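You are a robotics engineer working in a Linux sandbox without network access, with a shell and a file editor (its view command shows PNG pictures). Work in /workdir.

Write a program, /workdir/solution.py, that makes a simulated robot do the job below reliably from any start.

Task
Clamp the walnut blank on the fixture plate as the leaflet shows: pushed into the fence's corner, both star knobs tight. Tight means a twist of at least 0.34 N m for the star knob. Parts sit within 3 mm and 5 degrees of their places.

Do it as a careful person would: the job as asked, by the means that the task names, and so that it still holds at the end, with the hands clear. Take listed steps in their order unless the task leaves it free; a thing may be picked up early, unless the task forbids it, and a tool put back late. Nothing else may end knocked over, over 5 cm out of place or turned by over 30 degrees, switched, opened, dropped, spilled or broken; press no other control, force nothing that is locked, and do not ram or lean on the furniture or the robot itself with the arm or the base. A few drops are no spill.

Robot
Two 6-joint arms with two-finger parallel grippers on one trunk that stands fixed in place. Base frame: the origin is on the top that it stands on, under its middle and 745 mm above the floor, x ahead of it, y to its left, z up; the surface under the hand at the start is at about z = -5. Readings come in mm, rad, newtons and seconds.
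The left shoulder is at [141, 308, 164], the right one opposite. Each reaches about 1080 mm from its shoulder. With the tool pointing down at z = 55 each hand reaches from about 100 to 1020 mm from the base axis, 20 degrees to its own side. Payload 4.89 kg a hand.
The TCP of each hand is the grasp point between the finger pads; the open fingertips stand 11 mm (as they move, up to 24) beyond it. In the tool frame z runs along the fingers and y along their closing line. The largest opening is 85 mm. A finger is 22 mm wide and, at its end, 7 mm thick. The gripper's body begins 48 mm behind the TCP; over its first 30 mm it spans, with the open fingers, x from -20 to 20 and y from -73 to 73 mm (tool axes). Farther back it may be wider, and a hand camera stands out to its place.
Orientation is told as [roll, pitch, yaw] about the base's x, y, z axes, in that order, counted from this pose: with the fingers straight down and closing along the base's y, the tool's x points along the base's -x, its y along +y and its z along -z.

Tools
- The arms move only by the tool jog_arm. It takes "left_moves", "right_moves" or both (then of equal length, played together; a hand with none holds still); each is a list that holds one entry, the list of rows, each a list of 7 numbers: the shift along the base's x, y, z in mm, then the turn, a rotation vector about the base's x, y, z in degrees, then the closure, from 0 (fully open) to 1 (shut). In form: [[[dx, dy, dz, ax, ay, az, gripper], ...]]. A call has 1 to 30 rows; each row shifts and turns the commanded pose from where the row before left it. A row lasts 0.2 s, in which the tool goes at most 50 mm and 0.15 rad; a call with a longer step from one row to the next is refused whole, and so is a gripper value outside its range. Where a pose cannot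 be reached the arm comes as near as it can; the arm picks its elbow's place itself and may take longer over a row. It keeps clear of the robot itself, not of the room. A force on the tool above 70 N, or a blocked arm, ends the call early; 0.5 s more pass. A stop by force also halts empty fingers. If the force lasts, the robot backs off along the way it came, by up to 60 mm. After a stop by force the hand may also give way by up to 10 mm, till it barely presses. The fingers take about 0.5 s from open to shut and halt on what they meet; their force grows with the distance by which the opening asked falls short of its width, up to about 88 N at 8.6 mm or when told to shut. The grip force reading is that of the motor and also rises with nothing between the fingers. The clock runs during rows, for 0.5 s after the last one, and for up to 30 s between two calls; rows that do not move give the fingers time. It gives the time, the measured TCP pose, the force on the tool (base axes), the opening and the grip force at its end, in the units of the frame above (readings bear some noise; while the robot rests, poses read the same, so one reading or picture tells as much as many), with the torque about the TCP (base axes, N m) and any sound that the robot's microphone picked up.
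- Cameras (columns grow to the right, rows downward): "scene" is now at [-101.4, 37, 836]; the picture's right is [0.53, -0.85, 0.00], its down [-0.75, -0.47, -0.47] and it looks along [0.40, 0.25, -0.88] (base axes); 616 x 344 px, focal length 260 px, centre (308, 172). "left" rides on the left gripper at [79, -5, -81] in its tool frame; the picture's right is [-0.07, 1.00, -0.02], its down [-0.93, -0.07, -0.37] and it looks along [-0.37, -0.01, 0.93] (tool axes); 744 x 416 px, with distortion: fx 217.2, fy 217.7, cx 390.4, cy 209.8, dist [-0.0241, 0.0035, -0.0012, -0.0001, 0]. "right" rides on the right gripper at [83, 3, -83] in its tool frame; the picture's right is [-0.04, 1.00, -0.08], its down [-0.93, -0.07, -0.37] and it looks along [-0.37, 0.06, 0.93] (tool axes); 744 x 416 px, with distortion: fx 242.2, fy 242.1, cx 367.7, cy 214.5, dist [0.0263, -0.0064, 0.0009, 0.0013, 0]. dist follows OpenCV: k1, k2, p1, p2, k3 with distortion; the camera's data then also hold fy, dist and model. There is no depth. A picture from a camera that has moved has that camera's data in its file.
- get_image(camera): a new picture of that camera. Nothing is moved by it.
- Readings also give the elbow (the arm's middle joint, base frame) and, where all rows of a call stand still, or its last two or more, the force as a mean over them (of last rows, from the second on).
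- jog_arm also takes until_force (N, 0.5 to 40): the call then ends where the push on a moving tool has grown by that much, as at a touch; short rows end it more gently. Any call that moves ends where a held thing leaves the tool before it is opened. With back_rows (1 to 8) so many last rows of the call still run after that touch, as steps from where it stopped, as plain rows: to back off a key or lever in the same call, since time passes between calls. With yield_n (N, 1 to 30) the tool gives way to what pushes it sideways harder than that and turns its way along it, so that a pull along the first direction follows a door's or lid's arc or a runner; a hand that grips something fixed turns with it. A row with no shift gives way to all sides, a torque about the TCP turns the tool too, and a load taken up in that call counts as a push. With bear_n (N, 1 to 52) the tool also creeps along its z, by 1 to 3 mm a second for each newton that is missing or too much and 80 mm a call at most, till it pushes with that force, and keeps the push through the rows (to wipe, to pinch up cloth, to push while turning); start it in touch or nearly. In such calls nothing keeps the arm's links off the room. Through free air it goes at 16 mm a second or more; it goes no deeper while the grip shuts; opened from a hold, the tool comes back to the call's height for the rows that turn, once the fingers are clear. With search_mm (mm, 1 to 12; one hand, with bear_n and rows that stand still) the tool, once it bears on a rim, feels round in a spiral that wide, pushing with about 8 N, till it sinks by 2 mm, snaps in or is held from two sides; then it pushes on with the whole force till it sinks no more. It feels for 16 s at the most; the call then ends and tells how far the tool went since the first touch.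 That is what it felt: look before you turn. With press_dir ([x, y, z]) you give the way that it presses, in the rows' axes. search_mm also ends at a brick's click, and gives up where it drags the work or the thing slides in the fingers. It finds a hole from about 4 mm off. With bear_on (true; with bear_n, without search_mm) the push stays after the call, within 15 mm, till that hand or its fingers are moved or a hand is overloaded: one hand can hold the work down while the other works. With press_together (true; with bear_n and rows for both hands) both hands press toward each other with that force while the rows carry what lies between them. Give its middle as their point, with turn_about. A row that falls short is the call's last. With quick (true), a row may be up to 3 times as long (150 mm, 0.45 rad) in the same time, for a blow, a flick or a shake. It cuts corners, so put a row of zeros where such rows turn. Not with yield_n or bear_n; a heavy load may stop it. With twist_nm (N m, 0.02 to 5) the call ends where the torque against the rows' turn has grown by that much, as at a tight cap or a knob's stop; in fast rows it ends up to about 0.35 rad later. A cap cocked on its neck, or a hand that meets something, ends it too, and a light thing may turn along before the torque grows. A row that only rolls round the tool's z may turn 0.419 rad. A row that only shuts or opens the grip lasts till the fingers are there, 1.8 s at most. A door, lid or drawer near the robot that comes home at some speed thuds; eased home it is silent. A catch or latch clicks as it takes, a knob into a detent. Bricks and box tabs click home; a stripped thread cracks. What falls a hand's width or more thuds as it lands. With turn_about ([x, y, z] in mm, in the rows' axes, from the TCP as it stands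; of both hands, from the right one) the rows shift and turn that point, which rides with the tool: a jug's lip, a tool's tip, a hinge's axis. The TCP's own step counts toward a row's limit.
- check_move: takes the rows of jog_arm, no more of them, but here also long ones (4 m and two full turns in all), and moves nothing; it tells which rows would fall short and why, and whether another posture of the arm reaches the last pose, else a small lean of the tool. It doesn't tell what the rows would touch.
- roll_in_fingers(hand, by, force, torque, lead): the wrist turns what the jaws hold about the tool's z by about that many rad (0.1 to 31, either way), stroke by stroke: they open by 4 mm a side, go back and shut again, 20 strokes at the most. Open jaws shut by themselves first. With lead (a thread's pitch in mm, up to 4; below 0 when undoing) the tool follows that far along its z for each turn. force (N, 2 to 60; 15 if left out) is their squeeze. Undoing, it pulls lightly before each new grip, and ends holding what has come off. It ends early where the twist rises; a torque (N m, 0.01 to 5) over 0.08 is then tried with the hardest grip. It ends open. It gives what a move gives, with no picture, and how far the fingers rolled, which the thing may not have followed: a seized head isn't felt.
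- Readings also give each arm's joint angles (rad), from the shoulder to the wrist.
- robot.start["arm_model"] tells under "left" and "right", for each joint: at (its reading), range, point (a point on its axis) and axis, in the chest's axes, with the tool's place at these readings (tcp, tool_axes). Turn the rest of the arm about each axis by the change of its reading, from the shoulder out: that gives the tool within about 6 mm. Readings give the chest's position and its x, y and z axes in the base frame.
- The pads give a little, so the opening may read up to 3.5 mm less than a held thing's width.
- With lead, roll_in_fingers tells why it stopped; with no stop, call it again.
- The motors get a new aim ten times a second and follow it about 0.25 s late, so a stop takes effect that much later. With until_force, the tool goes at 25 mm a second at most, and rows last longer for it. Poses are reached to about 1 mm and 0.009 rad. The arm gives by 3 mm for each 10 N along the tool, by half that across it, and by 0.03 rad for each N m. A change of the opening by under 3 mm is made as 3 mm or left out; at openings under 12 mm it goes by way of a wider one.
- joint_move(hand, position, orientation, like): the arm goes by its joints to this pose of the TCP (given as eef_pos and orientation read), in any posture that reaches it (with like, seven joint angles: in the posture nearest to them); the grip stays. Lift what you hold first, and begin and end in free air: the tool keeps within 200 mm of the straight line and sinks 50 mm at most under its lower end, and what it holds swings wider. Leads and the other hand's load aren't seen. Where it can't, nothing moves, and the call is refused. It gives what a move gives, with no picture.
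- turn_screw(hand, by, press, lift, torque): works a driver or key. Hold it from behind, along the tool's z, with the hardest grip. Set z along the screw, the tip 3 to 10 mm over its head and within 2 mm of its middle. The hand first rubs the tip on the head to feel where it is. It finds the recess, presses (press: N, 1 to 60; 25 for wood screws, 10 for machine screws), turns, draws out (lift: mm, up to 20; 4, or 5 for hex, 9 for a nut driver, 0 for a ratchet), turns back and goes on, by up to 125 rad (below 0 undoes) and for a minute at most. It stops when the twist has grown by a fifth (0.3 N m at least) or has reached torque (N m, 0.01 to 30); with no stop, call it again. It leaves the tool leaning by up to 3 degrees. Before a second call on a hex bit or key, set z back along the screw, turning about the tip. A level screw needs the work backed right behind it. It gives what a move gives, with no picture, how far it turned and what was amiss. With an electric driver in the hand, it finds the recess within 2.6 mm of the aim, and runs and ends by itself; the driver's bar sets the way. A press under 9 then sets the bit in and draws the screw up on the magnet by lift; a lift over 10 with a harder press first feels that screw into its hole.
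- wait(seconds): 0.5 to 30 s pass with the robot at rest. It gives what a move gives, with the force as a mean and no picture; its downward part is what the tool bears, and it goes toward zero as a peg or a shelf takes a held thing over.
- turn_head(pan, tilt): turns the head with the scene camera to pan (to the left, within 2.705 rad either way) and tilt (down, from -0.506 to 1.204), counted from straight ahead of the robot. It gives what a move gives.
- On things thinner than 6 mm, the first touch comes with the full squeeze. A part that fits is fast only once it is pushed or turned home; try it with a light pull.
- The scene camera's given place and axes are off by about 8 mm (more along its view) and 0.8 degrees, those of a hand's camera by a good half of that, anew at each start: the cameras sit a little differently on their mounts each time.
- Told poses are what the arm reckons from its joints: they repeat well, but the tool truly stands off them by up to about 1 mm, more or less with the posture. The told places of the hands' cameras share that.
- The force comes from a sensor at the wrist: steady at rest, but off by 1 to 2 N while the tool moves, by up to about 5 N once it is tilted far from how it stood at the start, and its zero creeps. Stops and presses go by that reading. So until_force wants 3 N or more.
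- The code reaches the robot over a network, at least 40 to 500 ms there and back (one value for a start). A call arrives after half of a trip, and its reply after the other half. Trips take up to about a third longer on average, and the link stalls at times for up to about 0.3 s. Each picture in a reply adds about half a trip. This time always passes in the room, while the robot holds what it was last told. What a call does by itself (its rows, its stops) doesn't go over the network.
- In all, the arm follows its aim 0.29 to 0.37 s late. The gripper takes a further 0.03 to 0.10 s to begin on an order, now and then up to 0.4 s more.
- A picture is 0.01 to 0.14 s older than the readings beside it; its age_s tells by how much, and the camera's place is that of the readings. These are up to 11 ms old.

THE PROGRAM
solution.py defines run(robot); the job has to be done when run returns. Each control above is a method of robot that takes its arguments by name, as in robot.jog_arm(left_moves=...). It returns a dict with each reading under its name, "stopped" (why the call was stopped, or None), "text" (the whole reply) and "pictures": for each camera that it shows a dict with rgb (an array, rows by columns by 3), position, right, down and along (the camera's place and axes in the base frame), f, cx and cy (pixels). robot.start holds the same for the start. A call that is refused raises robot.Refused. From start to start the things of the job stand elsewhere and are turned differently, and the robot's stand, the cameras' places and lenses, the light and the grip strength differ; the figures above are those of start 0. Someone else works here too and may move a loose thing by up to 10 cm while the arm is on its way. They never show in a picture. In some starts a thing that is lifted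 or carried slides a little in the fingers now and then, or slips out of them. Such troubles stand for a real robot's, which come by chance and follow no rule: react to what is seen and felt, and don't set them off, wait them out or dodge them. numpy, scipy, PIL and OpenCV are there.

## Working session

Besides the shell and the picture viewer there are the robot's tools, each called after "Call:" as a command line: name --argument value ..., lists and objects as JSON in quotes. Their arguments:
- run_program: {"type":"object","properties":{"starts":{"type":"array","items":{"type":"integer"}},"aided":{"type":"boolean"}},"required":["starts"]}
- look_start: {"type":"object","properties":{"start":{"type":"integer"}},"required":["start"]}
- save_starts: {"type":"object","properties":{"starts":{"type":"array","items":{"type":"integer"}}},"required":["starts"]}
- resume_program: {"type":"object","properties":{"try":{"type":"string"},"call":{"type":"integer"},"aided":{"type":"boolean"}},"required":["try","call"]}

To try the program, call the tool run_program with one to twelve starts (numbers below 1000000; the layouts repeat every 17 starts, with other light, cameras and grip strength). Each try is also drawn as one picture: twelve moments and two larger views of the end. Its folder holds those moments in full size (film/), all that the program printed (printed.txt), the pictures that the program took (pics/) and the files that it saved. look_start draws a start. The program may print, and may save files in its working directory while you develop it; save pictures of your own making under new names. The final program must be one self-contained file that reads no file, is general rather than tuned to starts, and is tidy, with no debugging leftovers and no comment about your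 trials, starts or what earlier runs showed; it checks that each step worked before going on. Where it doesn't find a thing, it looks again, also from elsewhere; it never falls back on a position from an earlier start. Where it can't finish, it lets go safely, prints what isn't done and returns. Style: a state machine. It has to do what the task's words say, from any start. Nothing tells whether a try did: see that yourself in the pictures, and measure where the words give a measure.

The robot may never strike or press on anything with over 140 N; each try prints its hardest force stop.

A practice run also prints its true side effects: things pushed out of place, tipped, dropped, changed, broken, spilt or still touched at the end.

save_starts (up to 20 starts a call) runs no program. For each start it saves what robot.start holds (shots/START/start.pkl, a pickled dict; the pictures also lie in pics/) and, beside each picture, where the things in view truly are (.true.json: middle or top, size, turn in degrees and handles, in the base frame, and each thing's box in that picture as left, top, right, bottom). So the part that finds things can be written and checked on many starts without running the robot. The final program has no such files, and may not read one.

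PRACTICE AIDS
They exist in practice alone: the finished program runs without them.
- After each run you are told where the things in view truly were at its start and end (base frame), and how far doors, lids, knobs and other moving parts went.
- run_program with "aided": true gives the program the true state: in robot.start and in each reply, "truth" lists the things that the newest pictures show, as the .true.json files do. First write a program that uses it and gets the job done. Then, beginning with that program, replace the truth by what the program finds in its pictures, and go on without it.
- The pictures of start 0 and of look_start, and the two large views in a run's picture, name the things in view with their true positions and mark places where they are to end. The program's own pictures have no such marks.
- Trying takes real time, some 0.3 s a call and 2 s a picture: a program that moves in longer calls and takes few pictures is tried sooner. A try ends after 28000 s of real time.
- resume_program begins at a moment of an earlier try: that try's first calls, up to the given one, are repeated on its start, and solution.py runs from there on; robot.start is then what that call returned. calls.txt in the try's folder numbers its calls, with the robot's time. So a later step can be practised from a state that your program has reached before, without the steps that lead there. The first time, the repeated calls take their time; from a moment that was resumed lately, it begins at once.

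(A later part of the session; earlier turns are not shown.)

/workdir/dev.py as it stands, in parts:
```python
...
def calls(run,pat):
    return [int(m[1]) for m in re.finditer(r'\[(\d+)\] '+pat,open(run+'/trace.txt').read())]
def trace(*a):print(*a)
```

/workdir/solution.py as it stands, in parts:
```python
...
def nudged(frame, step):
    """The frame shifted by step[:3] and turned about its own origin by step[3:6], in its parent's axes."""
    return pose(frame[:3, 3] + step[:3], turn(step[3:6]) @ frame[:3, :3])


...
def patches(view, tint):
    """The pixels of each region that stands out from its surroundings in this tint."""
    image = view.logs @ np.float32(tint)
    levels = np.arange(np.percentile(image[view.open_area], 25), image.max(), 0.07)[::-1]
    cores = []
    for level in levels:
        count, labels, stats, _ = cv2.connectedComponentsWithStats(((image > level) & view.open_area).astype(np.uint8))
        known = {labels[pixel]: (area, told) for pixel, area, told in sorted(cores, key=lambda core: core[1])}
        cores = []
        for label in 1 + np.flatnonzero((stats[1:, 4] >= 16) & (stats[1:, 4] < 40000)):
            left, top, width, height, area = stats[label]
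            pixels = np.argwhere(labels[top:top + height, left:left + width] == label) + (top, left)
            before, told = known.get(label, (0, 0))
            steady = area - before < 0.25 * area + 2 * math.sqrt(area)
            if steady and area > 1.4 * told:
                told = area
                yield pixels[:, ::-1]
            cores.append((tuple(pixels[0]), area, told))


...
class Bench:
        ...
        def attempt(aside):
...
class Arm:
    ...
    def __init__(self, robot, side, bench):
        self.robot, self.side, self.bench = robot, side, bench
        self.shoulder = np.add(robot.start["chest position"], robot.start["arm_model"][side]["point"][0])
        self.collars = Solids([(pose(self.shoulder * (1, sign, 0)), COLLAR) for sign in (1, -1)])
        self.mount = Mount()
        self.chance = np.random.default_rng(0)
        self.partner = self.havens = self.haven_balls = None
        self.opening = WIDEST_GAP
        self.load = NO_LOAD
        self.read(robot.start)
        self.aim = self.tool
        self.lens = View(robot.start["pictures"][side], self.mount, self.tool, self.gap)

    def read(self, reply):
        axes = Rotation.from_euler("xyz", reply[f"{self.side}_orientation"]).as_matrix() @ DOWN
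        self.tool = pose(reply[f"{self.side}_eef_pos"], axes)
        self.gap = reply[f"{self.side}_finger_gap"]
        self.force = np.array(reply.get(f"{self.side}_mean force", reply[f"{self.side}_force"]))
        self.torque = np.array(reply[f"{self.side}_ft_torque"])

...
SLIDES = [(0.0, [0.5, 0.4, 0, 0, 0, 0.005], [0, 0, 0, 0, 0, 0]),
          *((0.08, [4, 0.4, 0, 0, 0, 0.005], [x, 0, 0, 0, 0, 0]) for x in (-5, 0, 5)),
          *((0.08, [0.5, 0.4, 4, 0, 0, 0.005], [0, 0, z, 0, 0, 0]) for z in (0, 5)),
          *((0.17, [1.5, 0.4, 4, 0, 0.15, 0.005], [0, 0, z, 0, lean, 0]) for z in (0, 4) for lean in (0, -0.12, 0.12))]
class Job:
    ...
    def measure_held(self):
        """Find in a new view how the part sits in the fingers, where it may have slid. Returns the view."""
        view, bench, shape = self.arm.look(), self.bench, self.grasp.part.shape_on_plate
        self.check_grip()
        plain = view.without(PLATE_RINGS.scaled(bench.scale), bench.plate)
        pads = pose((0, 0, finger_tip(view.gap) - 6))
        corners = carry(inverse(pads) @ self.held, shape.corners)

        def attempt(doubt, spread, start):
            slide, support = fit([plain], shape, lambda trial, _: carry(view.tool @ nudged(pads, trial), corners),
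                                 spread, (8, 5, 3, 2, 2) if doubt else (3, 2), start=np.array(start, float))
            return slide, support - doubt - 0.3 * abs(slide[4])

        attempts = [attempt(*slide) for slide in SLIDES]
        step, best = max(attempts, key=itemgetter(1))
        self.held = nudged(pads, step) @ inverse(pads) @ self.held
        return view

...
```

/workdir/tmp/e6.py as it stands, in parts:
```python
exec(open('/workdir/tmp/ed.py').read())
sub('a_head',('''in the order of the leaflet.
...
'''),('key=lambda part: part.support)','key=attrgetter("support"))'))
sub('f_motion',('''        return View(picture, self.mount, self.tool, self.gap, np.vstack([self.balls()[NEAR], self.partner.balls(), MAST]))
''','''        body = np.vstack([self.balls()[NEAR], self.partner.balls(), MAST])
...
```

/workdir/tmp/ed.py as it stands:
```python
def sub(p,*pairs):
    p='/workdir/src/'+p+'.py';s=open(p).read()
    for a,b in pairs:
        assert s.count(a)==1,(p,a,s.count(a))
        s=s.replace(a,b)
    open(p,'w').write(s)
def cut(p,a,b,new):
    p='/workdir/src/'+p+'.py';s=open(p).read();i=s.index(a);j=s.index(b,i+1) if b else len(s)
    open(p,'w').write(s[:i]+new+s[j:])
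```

```bash
cd /workdir && cat > tmp/e7.py <<'E'
exec(open('/workdir/tmp/ed.py').read())
sub('d_parts',("count, labels, stats, _ =","_, labels, stats, _ ="))
sub('f_motion',("self.partner = self.havens = self.haven_balls = None","self.partner = self.havens = None"))
cut('h_job','        attempts = [attempt(*slide)','        self.held = nudged(pads, step)','''        step, _ = max((attempt(*slide) for slide in SLIDES), key=itemgetter(1))
        trace("slid", round(_, 2), step * (1, 1, 1, 57, 57, 57))
''')
E
python3 tmp/e7.py && ./final && python3 tmp/lint.py; cp solution.py tmp/final_v1.py; ls runs/023_start18 runs/023_start18/film; tail -3 runs/023_start18/calls.txt | cut -c1-200
```

```text
2212 lines
[]
undefined set()
[]
runs/023_start18:
calls.txt
film
film.png
pics
printed.txt
solution.py
tap.pkl
trace.txt

runs/023_start18/film:
00_0s.png
01_38s.png
02_94s.png
03_137s.png
04_224s.png
05_358s.png
06_503s.png
07_779s.png
08_912s.png
09_1073s.png
10_1331s.png
11_1542s.png
818 1540.6 s jog_arm
819 1541.8 s wait
820 1542.1 s get_image
```

Call:
run_program --starts '[1702,1709,1713,1714,1715,1716,1700,1712]'

```text
start 1702: the program ran to its end; ended at 1405 s after 703 calls; force stops 0; side effects: none; picture: runs/027_start1702/film.png
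truly, at the start (base frame, mm): corner fence middle [456.0, 724.0, -4.0], turned -82.0 degrees; walnut blank middle [205.0, 600.0, -2.0], turned 76.0 degrees; heel post middle [435.0, 402.0, 11.0], turned -52.0 degrees; clamp arm middle [418.0, 269.0, -5.0], turned 106.0 degrees; thick washer middle [493.0, 467.0, 0.0], turned 174.0 degrees; heel post middle [347.0, 243.0, 11.0], turned 79.0 degrees; clamp arm middle [359.0, 161.0, -5.0], turned -105.0 degrees; thick washer middle [485.0, 387.0, 0.0], turned 174.0 degrees; star knob middle [168.0, 337.0, 2.0], turned -148.0 degrees; star knob middle [494.0, 151.0, 2.0], turned -124.0 degrees; red gear middle [371.0, 33.0, 7.0], turned 178.0 degrees; short spacer middle [407.0, -97.0, -6.0], turned 160.0 degrees; tall spacer middle [332.0, -69.0, 0.0], turned -162.0 degrees; short spacer middle [433.0, -172.0, -6.0], turned 115.0 degrees; short spacer middle [385.0, -163.0, -6.0], turned -172.0 degrees; tall spacer middle [305.0, -114.0, 0.0], turned 176.0 degrees
truly, at the end (base frame, mm): corner fence middle [372.0, 457.0, 14.0], turned -96.0 degrees; walnut blank middle [352.0, 442.0, 17.0], turned 84.0 degrees; locating pin middle [385.0, 382.0, 14.0], turned 20.0 degrees; heel post middle [274.0, 393.0, 17.0], turned -108.0 degrees; clamp arm middle [301.0, 390.0, 30.0], turned -96.0 degrees; locating pin middle [400.0, 530.0, 14.0], turned -21.0 degrees; heel post middle [285.0, 504.0, 17.0], turned 115.0 degrees; clamp arm middle [313.0, 502.0, 30.0], turned -96.0 degrees; thick washer middle [311.0, 390.0, 37.0], turned 76.0 degrees; star knob middle [309.0, 390.0, 51.0], turned 140.0 degrees; star knob middle [322.0, 499.0, 51.0], turned -82.0 degrees; green gear middle [221.0, -159.0, 7.0], turned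 -49.0 degrees; yellow gear middle [241.0, -31.0, 5.0], turned -151.0 degrees; white gear middle [217.0, -276.0, 0.0], turned 169.0 degrees; tall spacer middle [299.0, -162.0, 0.0], turned 159.0 degrees; tall spacer middle [305.0, -114.0, 0.0], turned 176.0 degrees
INSERT: the blank doesn't go home
INSERT: the blank doesn't go home
INSERT: the blank doesn't go home
SET_ASIDE: the blank had to be set aside
TIGHTEN: the pads slip on the right star knob
TIGHTEN: the pads slip on the right star knob
The right star knob is tight at 0.85 N m.
TIGHTEN: the pads slip on the left star knob
The left star knob is tight at 0.71 N m.

start 1709: the program ran to its end; ended at 1531 s after 737 calls; force stops 0; side effects: none; picture: runs/027_start1709/film.png
truly, at the start (base frame, mm): corner fence middle [361.0, 704.0, -1.0], turned -97.0 degrees; walnut blank middle [157.0, 683.0, 2.0], turned -17.0 degrees; heel post middle [463.0, 96.0, 15.0], turned 73.0 degrees; clamp arm middle [352.0, 197.0, -2.0], turned -29.0 degrees; thick washer middle [393.0, 436.0, 4.0], turned 176.0 degrees; heel post middle [321.0, 27.0, 15.0], turned -157.0 degrees; clamp arm middle [294.0, 145.0, -2.0], turned 50.0 degrees; thick washer middle [388.0, 356.0, 4.0], turned 176.0 degrees; star knob middle [-63.0, 332.0, 6.0], turned -51.0 degrees; star knob middle [156.0, 14.0, 6.0], turned -158.0 degrees; fixture leaflet middle [532.0, 450.0, 117.0], turned -89.0 degrees; red gear middle [299.0, -47.0, 10.0], turned 146.0 degrees; short spacer middle [368.0, -146.0, -3.0], turned 174.0 degrees; tall spacer middle [252.0, -109.0, 4.0], turned -177.0 degrees; short spacer middle [323.0, -183.0, -3.0], turned 143.0 degrees; tall spacer middle [247.0, -155.0, 4.0], turned 169.0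 degrees
truly, at the end (base frame, mm): corner fence middle [274.0, 422.0, 18.0], turned -94.0 degrees; walnut blank middle [254.0, 406.0, 21.0], turned -94.0 degrees; locating pin middle [290.0, 345.0, 18.0], turned -124.0 degrees; heel post middle [182.0, 467.0, 21.0], turned -70.0 degrees; clamp arm middle [211.0, 465.0, 35.0], turned -93.0 degrees; thick washer middle [213.0, 350.0, 42.0], turned -92.0 degrees; locating pin middle [300.0, 498.0, 18.0], turned -115.0 degrees; heel post middle [175.0, 352.0, 21.0], turned -52.0 degrees; clamp arm middle [204.0, 351.0, 35.0], turned -94.0 degrees; thick washer middle [221.0, 464.0, 42.0], turned -80.0 degrees; star knob middle [213.0, 348.0, 56.0], turned -88.0 degrees; star knob middle [222.0, 464.0, 56.0], turned -28.0 degrees; fixture leaflet middle [532.0, 450.0, 117.0], turned -89.0 degrees; yellow gear middle [141.0, -86.0, 11.0], turned -119.0 degrees; green gear middle [116.0, -193.0, 10.0], turned -100.0 degrees; tall spacer middle [247.0, -155.0, 4.0], turned 169.0 degrees
The right star knob is tight at 0.61 N m.
The left star knob is tight at 0.60 N m.

start 1713: the program ran to its end; ended at 1185 s after 592 calls; force stops 0; side effects: none; picture: runs/027_start1713/film.png
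truly, at the start (base frame, mm): corner fence middle [411.0, 445.0, 0.0], turned -92.0 degrees; walnut blank middle [95.0, 265.0, 3.0], turned 47.0 degrees; heel post middle [427.0, 30.0, 15.0], turned -144.0 degrees; clamp arm middle [236.0, -171.0, -1.0], turned -174.0 degrees; thick washer middle [486.0, 221.0, 5.0], turned 175.0 degrees; heel post middle [197.0, -112.0, 15.0], turned -31.0 degrees; clamp arm middle [481.0, -9.0, -1.0], turned -2.0 degrees; thick washer middle [479.0, 141.0, 5.0], turned 175.0 degrees; star knob middle [390.0, -168.0, 6.0], turned 9.0 degrees; star knob middle [113.0, -23.0, 6.0], turned 32.0 degrees; fixture leaflet middle [616.0, 93.0, 118.0], turned -95.0 degrees; red gear middle [337.0, -247.0, 11.0], turned 177.0 degrees; tall spacer middle [321.0, -306.0, 4.0], turned 178.0 degrees; short spacer middle [440.0, -339.0, -2.0], turned 179.0 degrees; yellow gear middle [255.0, -267.0, 9.0], turned -110.0 degrees
truly, at the end (base frame, mm): corner fence middle [367.0, 211.0, 19.0], turned -95.0 degrees; walnut blank middle [346.0, 195.0, 22.0], turned -95.0 degrees; locating pin middle [381.0, 133.0, 19.0], turned -100.0 degrees; heel post middle [266.0, 143.0, 22.0], turned -140.0 degrees; clamp arm middle [306.0, 256.0, 35.0], turned -95.0 degrees; thick washer middle [304.0, 140.0, 43.0], turned -97.0 degrees; locating pin middle [395.0, 286.0, 19.0], turned -50.0 degrees; heel post middle [277.0, 259.0, 22.0], turned -58.0 degrees; clamp arm middle [294.0, 141.0, 35.0], turned -95.0 degrees; thick washer middle [315.0, 255.0, 43.0], turned -96.0 degrees; star knob middle [315.0, 253.0, 57.0], turned -55.0 degrees; star knob middle [304.0, 141.0, 57.0], turned 67.0 degrees; fixture leaflet middle [616.0, 93.0, 118.0],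 turned -95.0 degrees; red gear middle [337.0, -247.0, 11.0], turned 177.0 degrees; yellow gear middle [255.0, -267.0, 9.0], turned -110.0 degrees; green gear middle [260.0, -373.0, 9.0], turned -104.0 degrees
APPROACH: the right arm has no free way
The right star knob is tight at 0.67 N m.
The left star knob is tight at 0.62 N m.

start 1714: the program ran to its end; ended at 1163 s after 632 calls; force stops 0; side effects: none; picture: runs/027_start1714/film.png
truly, at the start (base frame, mm): corner fence middle [354.0, 685.0, 1.0], turned -65.0 degrees; walnut blank middle [513.0, 610.0, 4.0], turned 60.0 degrees; locating pin middle [417.0, 203.0, 15.0], turned -46.0 degrees; heel post middle [287.0, 511.0, 16.0], turned 5.0 degrees; clamp arm middle [398.0, 135.0, 0.0], turned 49.0 degrees; thick washer middle [555.0, 384.0, 5.0], turned 165.0 degrees; locating pin middle [523.0, 243.0, 15.0], turned -71.0 degrees; clamp arm middle [445.0, 45.0, 0.0], turned 138.0 degrees; thick washer middle [534.0, 306.0, 5.0], turned 165.0 degrees; star knob middle [479.0, 175.0, 7.0], turned -99.0 degrees; star knob middle [363.0, 51.0, 7.0], turned 107.0 degrees; red gear middle [396.0, -35.0, 10.0], turned 168.0 degrees; short spacer middle [346.0, -143.0, -1.0], turned 158.0 degrees; tall spacer middle [281.0, -126.0, 4.0], turned -169.0 degrees; yellow gear middle [206.0, -35.0, 10.0], turned -155.0 degrees; tall spacer middle [297.0, -176.0, 4.0], turned -178.0 degrees
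truly, at the end (base frame, mm): corner fence middle [436.0, 393.0, 20.0], turned -105.0 degrees; walnut blank middle [413.0, 381.0, 23.0], turned 75.0 degrees; locating pin middle [476.0, 464.0, 20.0], turned 0.0 degrees; heel post middle [324.0, 343.0, 23.0], turned -23.0 degrees; clamp arm middle [381.0, 449.0, 36.0], turned -104.0 degrees; locating pin middle [437.0, 314.0, 20.0], turned -60.0 degrees; heel post middle [353.0, 456.0, 23.0], turned 51.0 degrees; clamp arm middle [352.0, 336.0, 36.0], turned -104.0 degrees; star knob middle [362.0, 332.0, 58.0], turned -25.0 degrees; star knob middle [390.0, 444.0, 58.0], turned -111.0 degrees; green gear middle [192.0, -150.0, 12.0], turned -106.0 degrees; white gear middle [119.0, -255.0, 4.0], turned 164.0 degrees; yellow gear middle [206.0, -35.0, 10.0], turned -155.0 degrees; tall spacer middle [281.0, -126.0, 4.0], turned -169.0 degrees; tall spacer middle [297.0, -176.0, 4.0], turned -178.0 degrees; tall spacer middle [283.0, -237.0, 4.0], turned 165.0 degrees
TIGHTEN: the pads slip on the right star knob
TIGHTEN: the pads slip on the right star knob
The right star knob is tight at 0.76 N m.
The left star knob is tight at 0.63 N m.

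start 1715: the program ran to its end; ended at 1143 s after 634 calls; force stops 0; side effects: none; picture: runs/027_start1715/film.png
truly, at the start (base frame, mm): corner fence middle [208.0, 438.0, -3.0], turned -53.0 degrees; walnut blank middle [-11.0, 248.0, 0.0], turned -46.0 degrees; locating pin middle [274.0, 334.0, 12.0], turned 53.0 degrees; heel post middle [281.0, 41.0, 13.0], turned -13.0 degrees; clamp arm middle [360.0, 63.0, -4.0], turned -86.0 degrees; thick washer middle [332.0, 251.0, 2.0], turned -176.0 degrees; locating pin middle [162.0, 44.0, 12.0], turned -10.0 degrees; heel post middle [252.0, -17.0, 2.0], turned 92.0 degrees; clamp arm middle [345.0, -54.0, -4.0], turned -79.0 degrees; thick washer middle [339.0, 172.0, 2.0], turned -176.0 degrees; star knob middle [-30.0, 123.0, 3.0], turned 170.0 degrees; star knob middle [122.0, -157.0, 3.0], turned -171.0 degrees; fixture leaflet middle [465.0, 323.0, 115.0], turned -80.0 degrees; red gear middle [262.0, -199.0, 8.0], turned 161.0 degrees
truly, at the end (base frame, mm): corner fence middle [217.0, 221.0, 17.0], turned -85.0 degrees; walnut blank middle [199.0, 202.0, 19.0], turned -85.0 degrees; locating pin middle [244.0, 146.0, 17.0], turned 79.0 degrees; heel post middle [118.0, 253.0, 19.0], turned 70.0 degrees; clamp arm middle [157.0, 140.0, 33.0], turned -85.0 degrees; thick washer middle [166.0, 141.0, 40.0], turned 99.0 degrees; locating pin middle [232.0, 301.0, 17.0], turned -26.0 degrees; heel post middle [127.0, 137.0, 19.0], turned 65.0 degrees; clamp arm middle [148.0, 256.0, 33.0], turned -85.0 degrees; thick washer middle [157.0, 257.0, 40.0], turned 93.0 degrees; star knob middle [166.0, 138.0, 55.0], turned -116.0 degrees; star knob middle [157.0, 255.0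, 55.0], turned -87.0 degrees; yellow gear middle [147.0, -260.0, 8.0], turned -168.0 degrees; red gear middle [262.0, -199.0, 8.0], turned 161.0 degrees; tall spacer middle [258.0, -322.0, 2.0], turned -158.0 degrees; green gear middle [186.0, -389.0, 7.0], turned -61.0 degrees
APPROACH: the right arm has no free way
APPROACH: the right arm has no free way
PICK: the fence isn't between the fingers
The right star knob is tight at 0.63 N m.
The left star knob is tight at 0.63 N m.

start 1716: the program ran to its end; ended at 1221 s after 668 calls; force stops 1, the hardest at 80 N; side effects: none; picture: runs/027_start1716/film.png
truly, at the start (base frame, mm): corner fence middle [387.0, 644.0, 0.0], turned -113.0 degrees; walnut blank middle [227.0, 643.0, 3.0], turned -142.0 degrees; locating pin middle [392.0, 123.0, 14.0], turned -71.0 degrees; clamp arm middle [465.0, 43.0, -1.0], turned -21.0 degrees; thick washer middle [487.0, 373.0, 5.0], turned 169.0 degrees; heel post middle [331.0, 178.0, 15.0], turned 180.0 degrees; clamp arm middle [357.0, 62.0, -1.0], turned -101.0 degrees; thick washer middle [472.0, 294.0, 5.0], turned 169.0 degrees; star knob middle [431.0, 182.0, 6.0], turned -81.0 degrees; star knob middle [263.0, 29.0, 6.0], turned 75.0 degrees; red gear middle [342.0, -34.0, 10.0], turned -157.0 degrees; short spacer middle [332.0, -142.0, -2.0], turned -171.0 degrees; fixture leaflet middle [623.0, 324.0, 129.0], turned -101.0 degrees; yellow gear middle [242.0, -87.0, 10.0], turned -100.0 degrees; tall spacer middle [266.0, -165.0, 5.0], turned 177.0 degrees; short spacer middle [328.0, -221.0, -2.0], turned 169.0 degrees
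truly, at the end (base frame, mm): corner fence middle [366.0, 374.0, 18.0], turned -101.0 degrees; walnut blank middle [344.0, 361.0, 21.0], turned -101.0 degrees; locating pin middle [372.0, 298.0, 18.0], turned -43.0 degrees; heel post middle [262.0, 319.0, 21.0], turned 46.0 degrees; clamp arm middle [311.0, 424.0, 34.0], turned -101.0 degrees; locating pin middle [400.0, 444.0, 18.0], turned 47.0 degrees; heel post middle [283.0, 428.0, 21.0], turned -166.0 degrees; clamp arm middle [290.0, 314.0, 34.0], turned -100.0 degrees; star knob middle [298.0, 313.0, 55.0], turned 139.0 degrees; star knob middle [321.0, 421.0, 55.0], turned -5.0 degrees; tall spacer middle [266.0, -165.0, 5.0], turned 177.0 degrees; green gear middle [200.0, -220.0, 11.0], turned -101.0 degrees; tall spacer middle [278.0, -211.0, 5.0], turned 169.0 degrees; yellow gear middle [242.0, -87.0, 10.0], turned -100.0 degrees; tall spacer middle [285.0, -256.0, 5.0], turned 163.0 degrees; short spacer middle [332.0, -142.0, -2.0], turned -171.0 degrees
PICK: the right clamp arm isn't between the fingers
TIGHTEN: the pads slip on the right star knob
TIGHTEN: the pads slip on the right star knob
The right star knob is tight at 0.93 N m.
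TIGHTEN: the left star knob still turns freely
TIGHTEN: the pads slip on the left star knob
TIGHTEN: the left star knob needs a new grip
The left star knob is tight at 0.89 N m.

start 1700: the program ran to its end; ended at 1157 s after 581 calls; force stops 0; side effects: none; picture: runs/027_start1700/film.png
truly, at the start (base frame, mm): corner fence middle [498.0, 606.0, 0.0], turned -106.0 degrees; walnut blank middle [401.0, 698.0, 3.0], turned 83.0 degrees; locating pin middle [484.0, 181.0, 14.0], turned 125.0 degrees; clamp arm middle [431.0, 203.0, -1.0], turned -38.0 degrees; thick washer middle [526.0, 414.0, 5.0], turned 168.0 degrees; locating pin middle [499.0, 64.0, 14.0], turned 31.0 degrees; heel post middle [489.0, 253.0, 15.0], turned -160.0 degrees; clamp arm middle [431.0, 113.0, -1.0], turned 66.0 degrees; thick washer middle [509.0, 336.0, 5.0], turned 168.0 degrees; star knob middle [328.0, 50.0, 6.0], turned 145.0 degrees; star knob middle [193.0, 361.0, 6.0], turned -165.0 degrees; red gear middle [310.0, -41.0, 12.0], turned 148.0 degrees; fixture leaflet middle [673.0, 341.0, 121.0], turned -102.0 degrees; short spacer middle [371.0, -121.0, -2.0], turned 153.0 degrees; tall spacer middle [289.0, -121.0, 5.0], turned -164.0 degrees; short spacer middle [404.0, -155.0, -2.0], turned -149.0 degrees
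truly, at the end (base frame, mm): corner fence middle [405.0, 418.0, 19.0], turned -102.0 degrees; walnut blank middle [383.0, 406.0, 21.0], turned 78.0 degrees; locating pin middle [409.0, 342.0, 19.0], turned 138.0 degrees; heel post middle [300.0, 365.0, 22.0], turned 32.0 degrees; clamp arm middle [351.0, 469.0, 34.0], turned -102.0 degrees; locating pin middle [441.0, 487.0, 19.0], turned 93.0 degrees; heel post middle [324.0, 474.0, 22.0], turned -128.0 degrees; clamp arm middle [328.0, 360.0, 34.0], turned -102.0 degrees; thick washer middle [336.0, 358.0, 41.0], turned 125.0 degrees; star knob middle [359.0, 466.0, 55.0], turned 166.0 degrees; star knob middle [337.0, 359.0, 55.0], turned 59.0 degrees; green gear middle [200.0, -169.0, 10.0], turned -113.0 degrees; yellow gear middle [205.0, -63.0, 12.0], turned -143.0 degrees; white gear middle [148.0, -255.0, 5.0], turned 153.0 degrees; tall spacer middle [289.0, -121.0, 5.0], turned -164.0 degrees; tall spacer middle [303.0, -165.0, 5.0], turned 168.0 degrees
PICK: the left arm was held up: stopped in row 8 (left hand): the held thing left the tool; the commanded pose is now the measured one
RECOVER: the right washer slipped out
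The right star knob is tight at 0.61 N m.
The left star knob is tight at 0.65 N m.

start 1712: the program ran to its end; ended at 1298 s after 744 calls; force stops 0; side effects: none; picture: runs/027_start1712/film.png
truly, at the start (base frame, mm): corner fence middle [320.0, 755.0, 2.0], turned 13.0 degrees; walnut blank middle [508.0, 667.0, 4.0], turned 109.0 degrees; locating pin middle [408.0, 272.0, 16.0], turned -175.0 degrees; heel post middle [484.0, 113.0, 17.0], turned 100.0 degrees; clamp arm middle [429.0, 95.0, 1.0], turned 1.0 degrees; thick washer middle [532.0, 451.0, 6.0], turned 170.0 degrees; locating pin middle [379.0, 231.0, 16.0], turned 53.0 degrees; heel post middle [226.0, 574.0, 17.0], turned -85.0 degrees; clamp arm middle [322.0, 112.0, 1.0], turned 25.0 degrees; thick washer middle [519.0, 372.0, 6.0], turned 170.0 degrees; star knob middle [485.0, 300.0, 8.0], turned -102.0 degrees; star knob middle [226.0, 409.0, 8.0], turned -3.0 degrees; red gear middle [413.0, 3.0, 12.0], turned 137.0 degrees; short spacer middle [461.0, -96.0, 0.0], turned 147.0 degrees; tall spacer middle [333.0, -79.0, 7.0], turned -176.0 degrees; yellow gear middle [290.0, 20.0, 11.0], turned 173.0 degrees
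truly, at the end (base frame, mm): corner fence middle [412.0, 449.0, 20.0], turned -100.0 degrees; walnut blank middle [390.0, 436.0, 23.0], turned 80.0 degrees; locating pin middle [445.0, 522.0, 20.0], turned -145.0 degrees; heel post middle [326.0, 503.0, 23.0], turned 141.0 degrees; clamp arm middle [336.0, 387.0, 36.0], turned -100.0 degrees; thick washer middle [364.0, 498.0, 43.0], turned 82.0 degrees; locating pin middle [420.0, 372.0, 20.0], turned 95.0 degrees; heel post middle [307.0, 391.0, 23.0], turned -122.0 degrees; clamp arm middle [354.0, 499.0, 36.0], turned -99.0 degrees; thick washer middle [344.0, 385.0, 43.0], turned 80.0 degrees; star knob middle [362.0, 496.0, 58.0], turned -139.0 degrees; star knob middle [346.0, 384.0, 58.0], turned -33.0 degrees; green gear middle [217.0, -128.0, 13.0], turned -122.0 degrees; white gear middle [220.0, -268.0, 6.0], turned -174.0 degrees; tall spacer middle [312.0, -188.0, 7.0], turned 149.0 degrees; tall spacer middle [336.0, -137.0, 7.0], turned 170.0 degrees
RECHECK: the blank isn't seen in its place
RECHECK: the blank isn't seen in its place
RECHECK: the blank isn't seen in its place
RECHECK: the blank isn't seen in its place
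TIGHTEN: the pads slip on the right star knob
The right star knob is tight at 0.64 N m.
The left star knob is tight at 0.61 N m.
```

```bash
cd /workdir && cat > tmp/place.py <<'E'
"""stdin lines: start | fence x y yaw | blank x y yaw | pin pin | post post | arm x y yaw, arm x y yaw  -> offsets from seats (frame fitted on pins+posts)"""
import sys,numpy as np
for l in sys.stdin:
    if not l.strip():continue
    v=list(map(float,l.replace('|',' ').split()));s=int(v[0]);c=lambda i:complex(v[i],v[i+1]);k=lambda z:-z.imag
    pins=sorted([c(7),c(9)],key=k);posts=sorted([c(11),c(13)],key=k);arms=sorted([(c(15),v[17]),(c(18),v[20])],key=lambda a:k(a[0]))
    N=np.array([60+100j,60-60j,-60+60j,-60-60j]);(a,b),*_=np.linalg.lstsq(np.c_[N,np.ones(4)],np.array(pins+posts),rcond=None)
    off=lambda z,n:(z-a*n-b)/(a/abs(a));ang=lambda y:(y-np.degrees(np.angle(a))+45)%90-45
    f=lambda z:'(%+.1f,%+.1f)'%(z.real,z.imag)
    print(s,'scale %.3f'%abs(a),'pins/posts %.1f'%max(abs(off(z,n)) for z,n in zip(pins+posts,N)),'fence',f(off(c(1),38.1+19j)),'%+.0f'%ang(v[3]),'blank',f(off(c(4),18+1j)),'%+.0f'%ang(v[6]),'arms',*[f(off(z,n))+' %+.0f'%ang(y) for (z,y),n in zip(arms,(-30+60j,-30-60j))])
E
python3 tmp/place.py <<'E'
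1702 372 457 -96 352 442 84 385 382 400 530 274 393 285 504 301 390 -96 313 502 -96
1709 274 422 -94 254 406 -94 290 345 300 498 182 467 175 352 211 465 -93 204 351 -94
1713 367 211 -95 346 195 -95 381 133 395 286 266 143 277 259 306 256 -95 294 141 -95
1714 436 393 -105 413 381 75 476 464 437 314 324 343 353 456 381 449 -104 352 336 -104
1715 217 221 -85 199 202 -85 244 146 232 301 118 253 127 137 157 140 -85 148 256 -85
1716 366 374 -101 344 361 -101 372 298 400 444 262 319 283 428 311 424 -101 290 314 -100
1700 405 418 -102 383 406 78 409 342 441 487 300 365 324 474 351 469 -102 328 360 -102
1712 412 449 -100 390 436 80 445 522 420 372 326 503 307 391 336 387 -100 354 499 -99
E
cat runs/027_start1716/printed.txt; grep -v -E "(jog_arm|wait|get_image|check_move)$" runs/027_start1716/calls.txt | cut -c1-150 | tail -22
```

```text
1702 scale 0.930 pins/posts 0.1 fence (-0.1,-0.1) -0 blank (+0.2,-0.2) -0 arms (+0.1,+0.7) -0 (-0.7,-0.3) -0
1709 scale 0.961 pins/posts 0.3 fence (+0.2,+0.2) -0 blank (+0.5,+0.3) -0 arms (-0.0,-0.3) +1 (+0.2,+0.8) -0
1713 scale 0.962 pins/posts 0.6 fence (-0.1,+0.5) +0 blank (-0.2,-0.0) +0 arms (+0.5,+0.2) +0 (-0.8,+0.1) +0
1714 scale 0.972 pins/posts 0.3 fence (+0.6,-0.3) -0 blank (+0.8,-0.2) -0 arms (-0.6,+0.3) +1 (-0.3,+0.2) +1
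1715 scale 0.974 pins/posts 0.4 fence (+0.4,+0.1) +1 blank (+0.6,+0.1) +1 arms (+0.7,+0.4) +1 (+0.7,+0.9) +1
1716 scale 0.930 pins/posts 0.4 fence (+0.3,+0.2) -0 blank (-0.1,+0.1) -0 arms (+0.3,+0.9) -0 (+0.3,+0.5) +1
1700 scale 0.929 pins/posts 0.4 fence (+0.1,+0.4) +0 blank (-0.2,+0.7) +0 arms (-0.3,+0.6) +0 (+0.4,+0.7) +0
1712 scale 0.951 pins/posts 0.3 fence (+0.4,-0.4) -1 blank (-0.0,+0.3) -1 arms (-0.3,+0.4) +0 (+0.5,+1.0) -1
PICK: the right clamp arm isn't between the fingers
TIGHTEN: the pads slip on the right star knob
TIGHTEN: the pads slip on the right star knob
The right star knob is tight at 0.93 N m.
TIGHTEN: the left star knob still turns freely
TIGHTEN: the pads slip on the left star knob
TIGHTEN: the left star knob needs a new grip
The left star knob is tight at 0.89 N m.
```

View /workdir/runs/027_start1716/film.png

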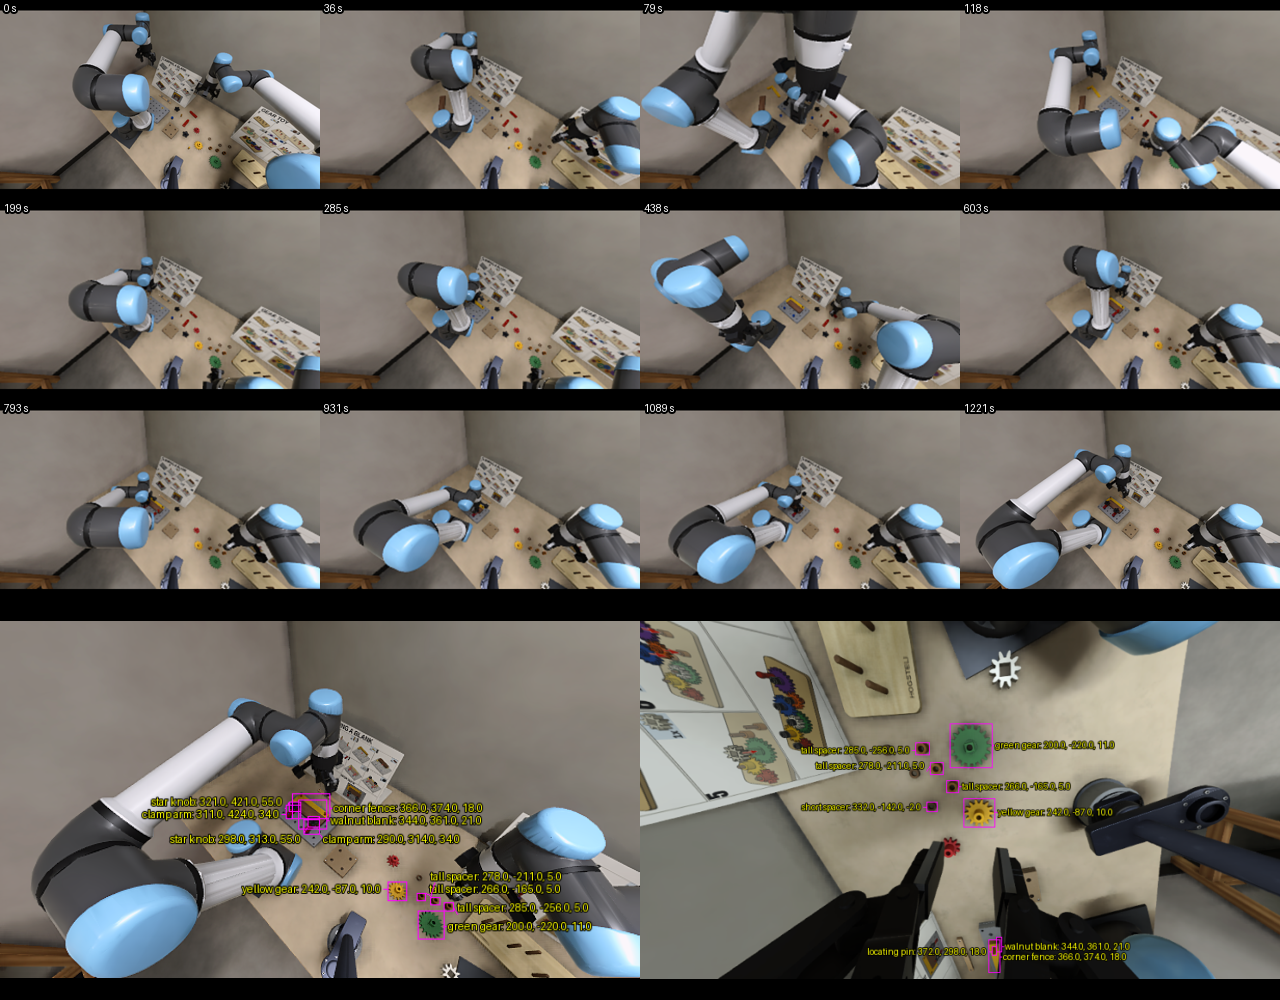

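```bash
cd /workdir && python3 - <<'E'
L=[l.split() for l in open('runs/027_start1716/calls.txt')]
L=[l for l in L if l[0].isdigit()]
print(' '.join('%s:%s%.1f'%(b[0],b[3][0],float(b[1])-float(a[1])) for a,b in zip(L,L[1:]) if int(b[0])>470))
E
cat > solution.py <<'E'
def run(robot):
    o=robot.start
    print(o['stopped'],*[(k,o[k]) for k in o if k.startswith('left_') and 'joint' not in k and 'elbow' not in k])
    print([l for l in o['text'].split('\n') if not l.startswith(('clock','left','right','chest','head pan'))])
    raise SystemExit
E
cp solution.py tmp/peek.py; ./build
```

```text
471:c0.3 472:j1.6 473:w1.1 474:g0.2 475:c0.7 476:j6.8 477:j1.6 478:w1.2 479:g0.2 480:j2.9 481:j1.6 482:j6.9 483:j1.6 484:j2.3 485:j6.9 486:j2.0 487:j1.6 488:j7.0 489:j1.6 490:j1.8 491:j6.9 492:j2.0 493:j1.7 494:j6.8 495:j1.6 496:j1.9 497:j6.8 498:j2.1 499:j1.6 500:j7.7 501:j2.6 502:j2.3 503:j6.9 504:j2.0 505:j1.5 506:j6.8 507:j1.8 508:j1.4 509:j6.9 510:j2.0 511:j1.5 512:j6.8 513:j1.7 514:j1.6 515:j6.8 516:j2.1 517:j1.6 518:j6.6 519:j2.3 520:c0.2 521:j1.7 522:c0.3 523:j6.8 524:j1.3 525:w1.2 526:g0.2 527:j3.4 528:j1.4 529:j1.1 530:j1.0 531:j1.0 532:j1.0 533:j1.1 534:j1.0 535:j1.0 536:j1.0 537:j1.1 538:j1.1 539:j1.8 540:c0.2 541:j1.7 542:c0.3 543:j1.9 544:w1.2 545:g0.2 546:j3.3 547:j1.6 548:j1.0 549:j1.1 550:j1.0 551:j1.1 552:j1.1 553:j1.0 554:j1.0 555:j1.7 556:j1.1 557:j1.1 558:j1.2 559:j1.1 560:j1.2 561:j1.1 562:j1.0 563:j1.0 564:j2.3 565:c0.2 566:j1.6 567:c0.4 568:j2.8 569:w1.2 570:g0.2 571:j3.5 572:j2.1 573:j1.0 574:j1.0 575:j1.0 576:j1.1 577:j1.0 578:j2.3 579:c0.2 580:j1.6 581:c0.3 582:j1.7 583:w1.1 584:g0.2 585:j3.2 586:j2.3 587:j1.1 588:j1.0 589:j1.0 590:j1.1 591:j1.0 592:j1.1 593:j1.0 594:j1.0 595:j1.1 596:j1.0 597:j2.3 598:c0.2 599:j1.6 600:c0.4 601:j1.5 602:w1.1 603:g0.3 604:j3.2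 605:j1.4 606:j1.1 607:j1.5 608:c0.2 609:j1.6 610:c0.3 611:j1.4 612:w1.2 613:g0.2 614:j3.2 615:j1.7 616:j1.0 617:j1.1 618:j1.1 619:j1.0 620:j1.0 621:j1.1 622:j1.1 623:j1.0 624:j1.0 625:j1.1 626:j1.8 627:c0.2 628:j1.6 629:c0.4 630:j1.8 631:w1.2 632:g0.2 633:j3.3 634:j2.3 635:j1.0 636:j1.0 637:j1.2 638:j1.0 639:j1.0 640:j0.7 641:j1.9 642:c0.2 643:j1.8 644:c0.3 645:j1.9 646:w1.1 647:g0.2 648:j3.3 649:j2.3 650:j1.0 651:j1.0 652:j1.1 653:j1.0 654:j1.2 655:j1.9 656:c0.1 657:j1.7 658:c0.4 659:j6.9 660:j2.2 661:w1.2 662:g0.2 663:c0.3 664:j5.2 665:w1.2 666:g0.2 667:c0.7 668:j3.1
```

Call:
run_program --starts '[1716,1712,1702]' --aided true

```text
start 1716: the program ran to its end; ended at 1108 s after 585 calls; force stops 0; side effects: none; picture: runs/028_start1716/film.png
truly, at the start (base frame, mm): corner fence middle [387.0, 644.0, 0.0], turned -113.0 degrees; walnut blank middle [227.0, 643.0, 3.0], turned -142.0 degrees; locating pin middle [392.0, 123.0, 14.0], turned -71.0 degrees; clamp arm middle [465.0, 43.0, -1.0], turned -21.0 degrees; thick washer middle [487.0, 373.0, 5.0], turned 169.0 degrees; heel post middle [331.0, 178.0, 15.0], turned 180.0 degrees; clamp arm middle [357.0, 62.0, -1.0], turned -101.0 degrees; thick washer middle [472.0, 294.0, 5.0], turned 169.0 degrees; star knob middle [431.0, 182.0, 6.0], turned -81.0 degrees; star knob middle [263.0, 29.0, 6.0], turned 75.0 degrees; red gear middle [342.0, -34.0, 10.0], turned -157.0 degrees; short spacer middle [332.0, -142.0, -2.0], turned -171.0 degrees; fixture leaflet middle [623.0, 324.0, 129.0], turned -101.0 degrees; yellow gear middle [242.0, -87.0, 10.0], turned -100.0 degrees; tall spacer middle [266.0, -165.0, 5.0], turned 177.0 degrees; short spacer middle [328.0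, -221.0, -2.0], turned 169.0 degrees
truly, at the end (base frame, mm): corner fence middle [366.0, 374.0, 18.0], turned -101.0 degrees; walnut blank middle [345.0, 361.0, 21.0], turned -101.0 degrees; locating pin middle [372.0, 298.0, 18.0], turned -56.0 degrees; heel post middle [262.0, 319.0, 21.0], turned 45.0 degrees; clamp arm middle [290.0, 314.0, 34.0], turned -100.0 degrees; thick washer middle [320.0, 422.0, 41.0], turned 170.0 degrees; locating pin middle [400.0, 444.0, 18.0], turned 52.0 degrees; heel post middle [283.0, 428.0, 21.0], turned -177.0 degrees; clamp arm middle [311.0, 423.0, 34.0], turned -100.0 degrees; thick washer middle [299.0, 312.0, 41.0], turned 167.0 degrees; star knob middle [298.0, 312.0, 55.0], turned 156.0 degrees; star knob middle [321.0, 422.0, 55.0], turned 21.0 degrees; green gear middle [200.0, -220.0, 11.0], turned -101.0 degrees; yellow gear middle [242.0, -87.0, 10.0], turned -100.0 degrees; tall spacer middle [266.0, -165.0, 5.0], turned 177.0 degrees; tall spacer middle [278.0, -211.0, 5.0], turned 169.0 degrees
TIGHTEN: the pads slip on the right star knob
The right star knob is tight at 0.64 N m.
TIGHTEN: the pads slip on the left star knob
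The left star knob is tight at 0.64 N m.

start 1712: the program ran to its end; ended at 1110 s after 603 calls; force stops 0; side effects: none; picture: runs/028_start1712/film.png
truly, at the start (base frame, mm): corner fence middle [320.0, 755.0, 2.0], turned 13.0 degrees; walnut blank middle [508.0, 667.0, 4.0], turned 109.0 degrees; locating pin middle [408.0, 272.0, 16.0], turned -175.0 degrees; heel post middle [484.0, 113.0, 17.0], turned 100.0 degrees; clamp arm middle [429.0, 95.0, 1.0], turned 1.0 degrees; thick washer middle [532.0, 451.0, 6.0], turned 170.0 degrees; locating pin middle [379.0, 231.0, 16.0], turned 53.0 degrees; heel post middle [226.0, 574.0, 17.0], turned -85.0 degrees; clamp arm middle [322.0, 112.0, 1.0], turned 25.0 degrees; thick washer middle [519.0, 372.0, 6.0], turned 170.0 degrees; star knob middle [485.0, 300.0, 8.0], turned -102.0 degrees; star knob middle [226.0, 409.0, 8.0], turned -3.0 degrees; red gear middle [413.0, 3.0, 12.0], turned 137.0 degrees; short spacer middle [461.0, -96.0, 0.0], turned 147.0 degrees; tall spacer middle [333.0, -79.0, 7.0], turned -176.0 degrees; yellow gear middle [290.0, 20.0, 11.0], turned 173.0 degrees
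truly, at the end (base frame, mm): corner fence middle [412.0, 450.0, 20.0], turned -100.0 degrees; walnut blank middle [390.0, 436.0, 23.0], turned 80.0 degrees; locating pin middle [419.0, 372.0, 20.0], turned -158.0 degrees; heel post middle [326.0, 503.0, 23.0], turned 146.0 degrees; clamp arm middle [335.0, 387.0, 36.0], turned -99.0 degrees; thick washer middle [363.0, 497.0, 43.0], turned 83.0 degrees; locating pin middle [445.0, 522.0, 20.0], turned 93.0 degrees; heel post middle [307.0, 391.0, 23.0], turned -126.0 degrees; clamp arm middle [354.0, 499.0, 36.0], turned -99.0 degrees; thick washer middle [344.0, 385.0, 43.0], turned 79.0 degrees; star knob middle [362.0, 496.0, 58.0], turned -141.0 degrees; star knob middle [346.0, 384.0, 58.0], turned -36.0 degrees; green gear middle [217.0, -128.0, 13.0], turned -122.0 degrees; white gear middle [220.0, -268.0, 6.0], turned -174.0 degrees; tall spacer middle [312.0, -188.0, 7.0], turned 149.0 degrees; tall spacer middle [336.0, -137.0, 7.0], turned 170.0 degrees
TIGHTEN: the pads slip on the right star knob
The right star knob is tight at 0.64 N m.
The left star knob is tight at 0.61 N m.

start 1702: the program ran to its end; ended at 1234 s after 600 calls; force stops 0; side effects: none; picture: runs/028_start1702/film.png
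truly, at the start (base frame, mm): corner fence middle [456.0, 724.0, -4.0], turned -82.0 degrees; walnut blank middle [205.0, 600.0, -2.0], turned 76.0 degrees; heel post middle [435.0, 402.0, 11.0], turned -52.0 degrees; clamp arm middle [418.0, 269.0, -5.0], turned 106.0 degrees; thick washer middle [493.0, 467.0, 0.0], turned 174.0 degrees; heel post middle [347.0, 243.0, 11.0], turned 79.0 degrees; clamp arm middle [359.0, 161.0, -5.0], turned -105.0 degrees; thick washer middle [485.0, 387.0, 0.0], turned 174.0 degrees; star knob middle [168.0, 337.0, 2.0], turned -148.0 degrees; star knob middle [494.0, 151.0, 2.0], turned -124.0 degrees; red gear middle [371.0, 33.0, 7.0], turned 178.0 degrees; short spacer middle [407.0, -97.0, -6.0], turned 160.0 degrees; tall spacer middle [332.0, -69.0, 0.0], turned -162.0 degrees; short spacer middle [433.0, -172.0, -6.0], turned 115.0 degrees; short spacer middle [385.0, -163.0, -6.0], turned -172.0 degrees; tall spacer middle [305.0, -114.0, 0.0], turned 176.0 degrees
truly, at the end (base frame, mm): corner fence middle [372.0, 457.0, 14.0], turned -96.0 degrees; walnut blank middle [352.0, 442.0, 17.0], turned 84.0 degrees; locating pin middle [384.0, 382.0, 14.0], turned 20.0 degrees; heel post middle [274.0, 393.0, 17.0], turned -108.0 degrees; clamp arm middle [302.0, 391.0, 30.0], turned -96.0 degrees; thick washer middle [311.0, 389.0, 37.0], turned 84.0 degrees; locating pin middle [400.0, 530.0, 14.0], turned -21.0 degrees; heel post middle [285.0, 504.0, 17.0], turned 117.0 degrees; clamp arm middle [313.0, 502.0, 30.0], turned -95.0 degrees; thick washer middle [322.0, 501.0, 37.0], turned 82.0 degrees; star knob middle [309.0, 390.0, 51.0], turned 153.0 degrees; star knob middle [322.0, 499.0, 51.0], turned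 -79.0 degrees; green gear middle [221.0, -159.0, 7.0], turned -49.0 degrees; yellow gear middle [241.0, -31.0, 5.0], turned -151.0 degrees; white gear middle [217.0, -276.0, 0.0], turned 169.0 degrees; tall spacer middle [299.0, -162.0, 0.0], turned 159.0 degrees
The right star knob is tight at 0.62 N m.
The left star knob is tight at 0.71 N m.
```

```bash
cd /workdir && sed -i '/SystemExit/d' tmp/peek.py && cp tmp/peek.py solution.py
```

```text
(no output)
```

Call:
resume_program --try "027_start1716" --call 640

```text
start 1716: the program ran to its end; ended at 1178 s after 0 calls; force stops 1, the hardest at 80 N; side effects: pallet knob1 is still touched; picture: runs/029_start1716/film.png
truly, at the start (base frame, mm): corner fence middle [387.0, 644.0, 0.0], turned -113.0 degrees; walnut blank middle [227.0, 643.0, 3.0], turned -142.0 degrees; locating pin middle [392.0, 123.0, 14.0], turned -71.0 degrees; clamp arm middle [465.0, 43.0, -1.0], turned -21.0 degrees; thick washer middle [487.0, 373.0, 5.0], turned 169.0 degrees; heel post middle [331.0, 178.0, 15.0], turned 180.0 degrees; clamp arm middle [357.0, 62.0, -1.0], turned -101.0 degrees; thick washer middle [472.0, 294.0, 5.0], turned 169.0 degrees; star knob middle [431.0, 182.0, 6.0], turned -81.0 degrees; star knob middle [263.0, 29.0, 6.0], turned 75.0 degrees; red gear middle [342.0, -34.0, 10.0], turned -157.0 degrees; short spacer middle [332.0, -142.0, -2.0], turned -171.0 degrees; fixture leaflet middle [623.0, 324.0, 129.0], turned -101.0 degrees; yellow gear middle [242.0, -87.0, 10.0], turned -100.0 degrees; tall spacer middle [266.0, -165.0, 5.0], turned 177.0 degrees; short spacer middle [328.0, -221.0, -2.0], turned 169.0 degrees
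truly, at the end (base frame, mm): corner fence middle [366.0, 374.0, 18.0], turned -101.0 degrees; walnut blank middle [345.0, 361.0, 21.0], turned -101.0 degrees; locating pin middle [372.0, 298.0, 18.0], turned -43.0 degrees; clamp arm middle [311.0, 423.0, 34.0], turned -100.0 degrees; thick washer middle [299.0, 312.0, 41.0], turned 173.0 degrees; heel post middle [283.0, 428.0, 21.0], turned -166.0 degrees; clamp arm middle [290.0, 314.0, 34.0], turned -100.0 degrees; thick washer middle [320.0, 422.0, 41.0], turned 166.0 degrees; star knob middle [298.0, 313.0, 55.0], turned 139.0 degrees; star knob middle [321.0, 421.0, 55.0], turned 7.0 degrees; tall spacer middle [266.0, -165.0, 5.0], turned 177.0 degrees; green gear middle [200.0, -220.0, 11.0], turned -101.0 degrees; tall spacer middle [278.0, -211.0, 5.0], turned 169.0 degrees; yellow gear middle [242.0, -87.0, 10.0], turned -100.0 degrees; fixture leaflet middle [623.0, 324.0, 129.0], turned -101.0 degrees; tall spacer middle [285.0, -256.0, 5.0], turned 163.0 degrees
stopped in row 1 (left hand): the force on the tool passed its limit at 80 N (the readings are from after the stop); the commanded pose is now the measured one ('left_eef_pos', [318.6, 421.1, 65.9]) ('left_orientation', [0.026, -0.005, 2.288]) ('left_force', [-5.4, 0.5, 17.0]) ('left_ft_torque', [-0.86, 0.29, 0.74]) ('left_finger_gap', 47.6) ('left_gripper_force', 89.9)
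['stops so far: 1, the hardest at 80 N', 'stopped in row 1 (left hand): the force on the tool passed its limit at 80 N (the readings are from after the stop); the commanded pose is now the measured one']
```

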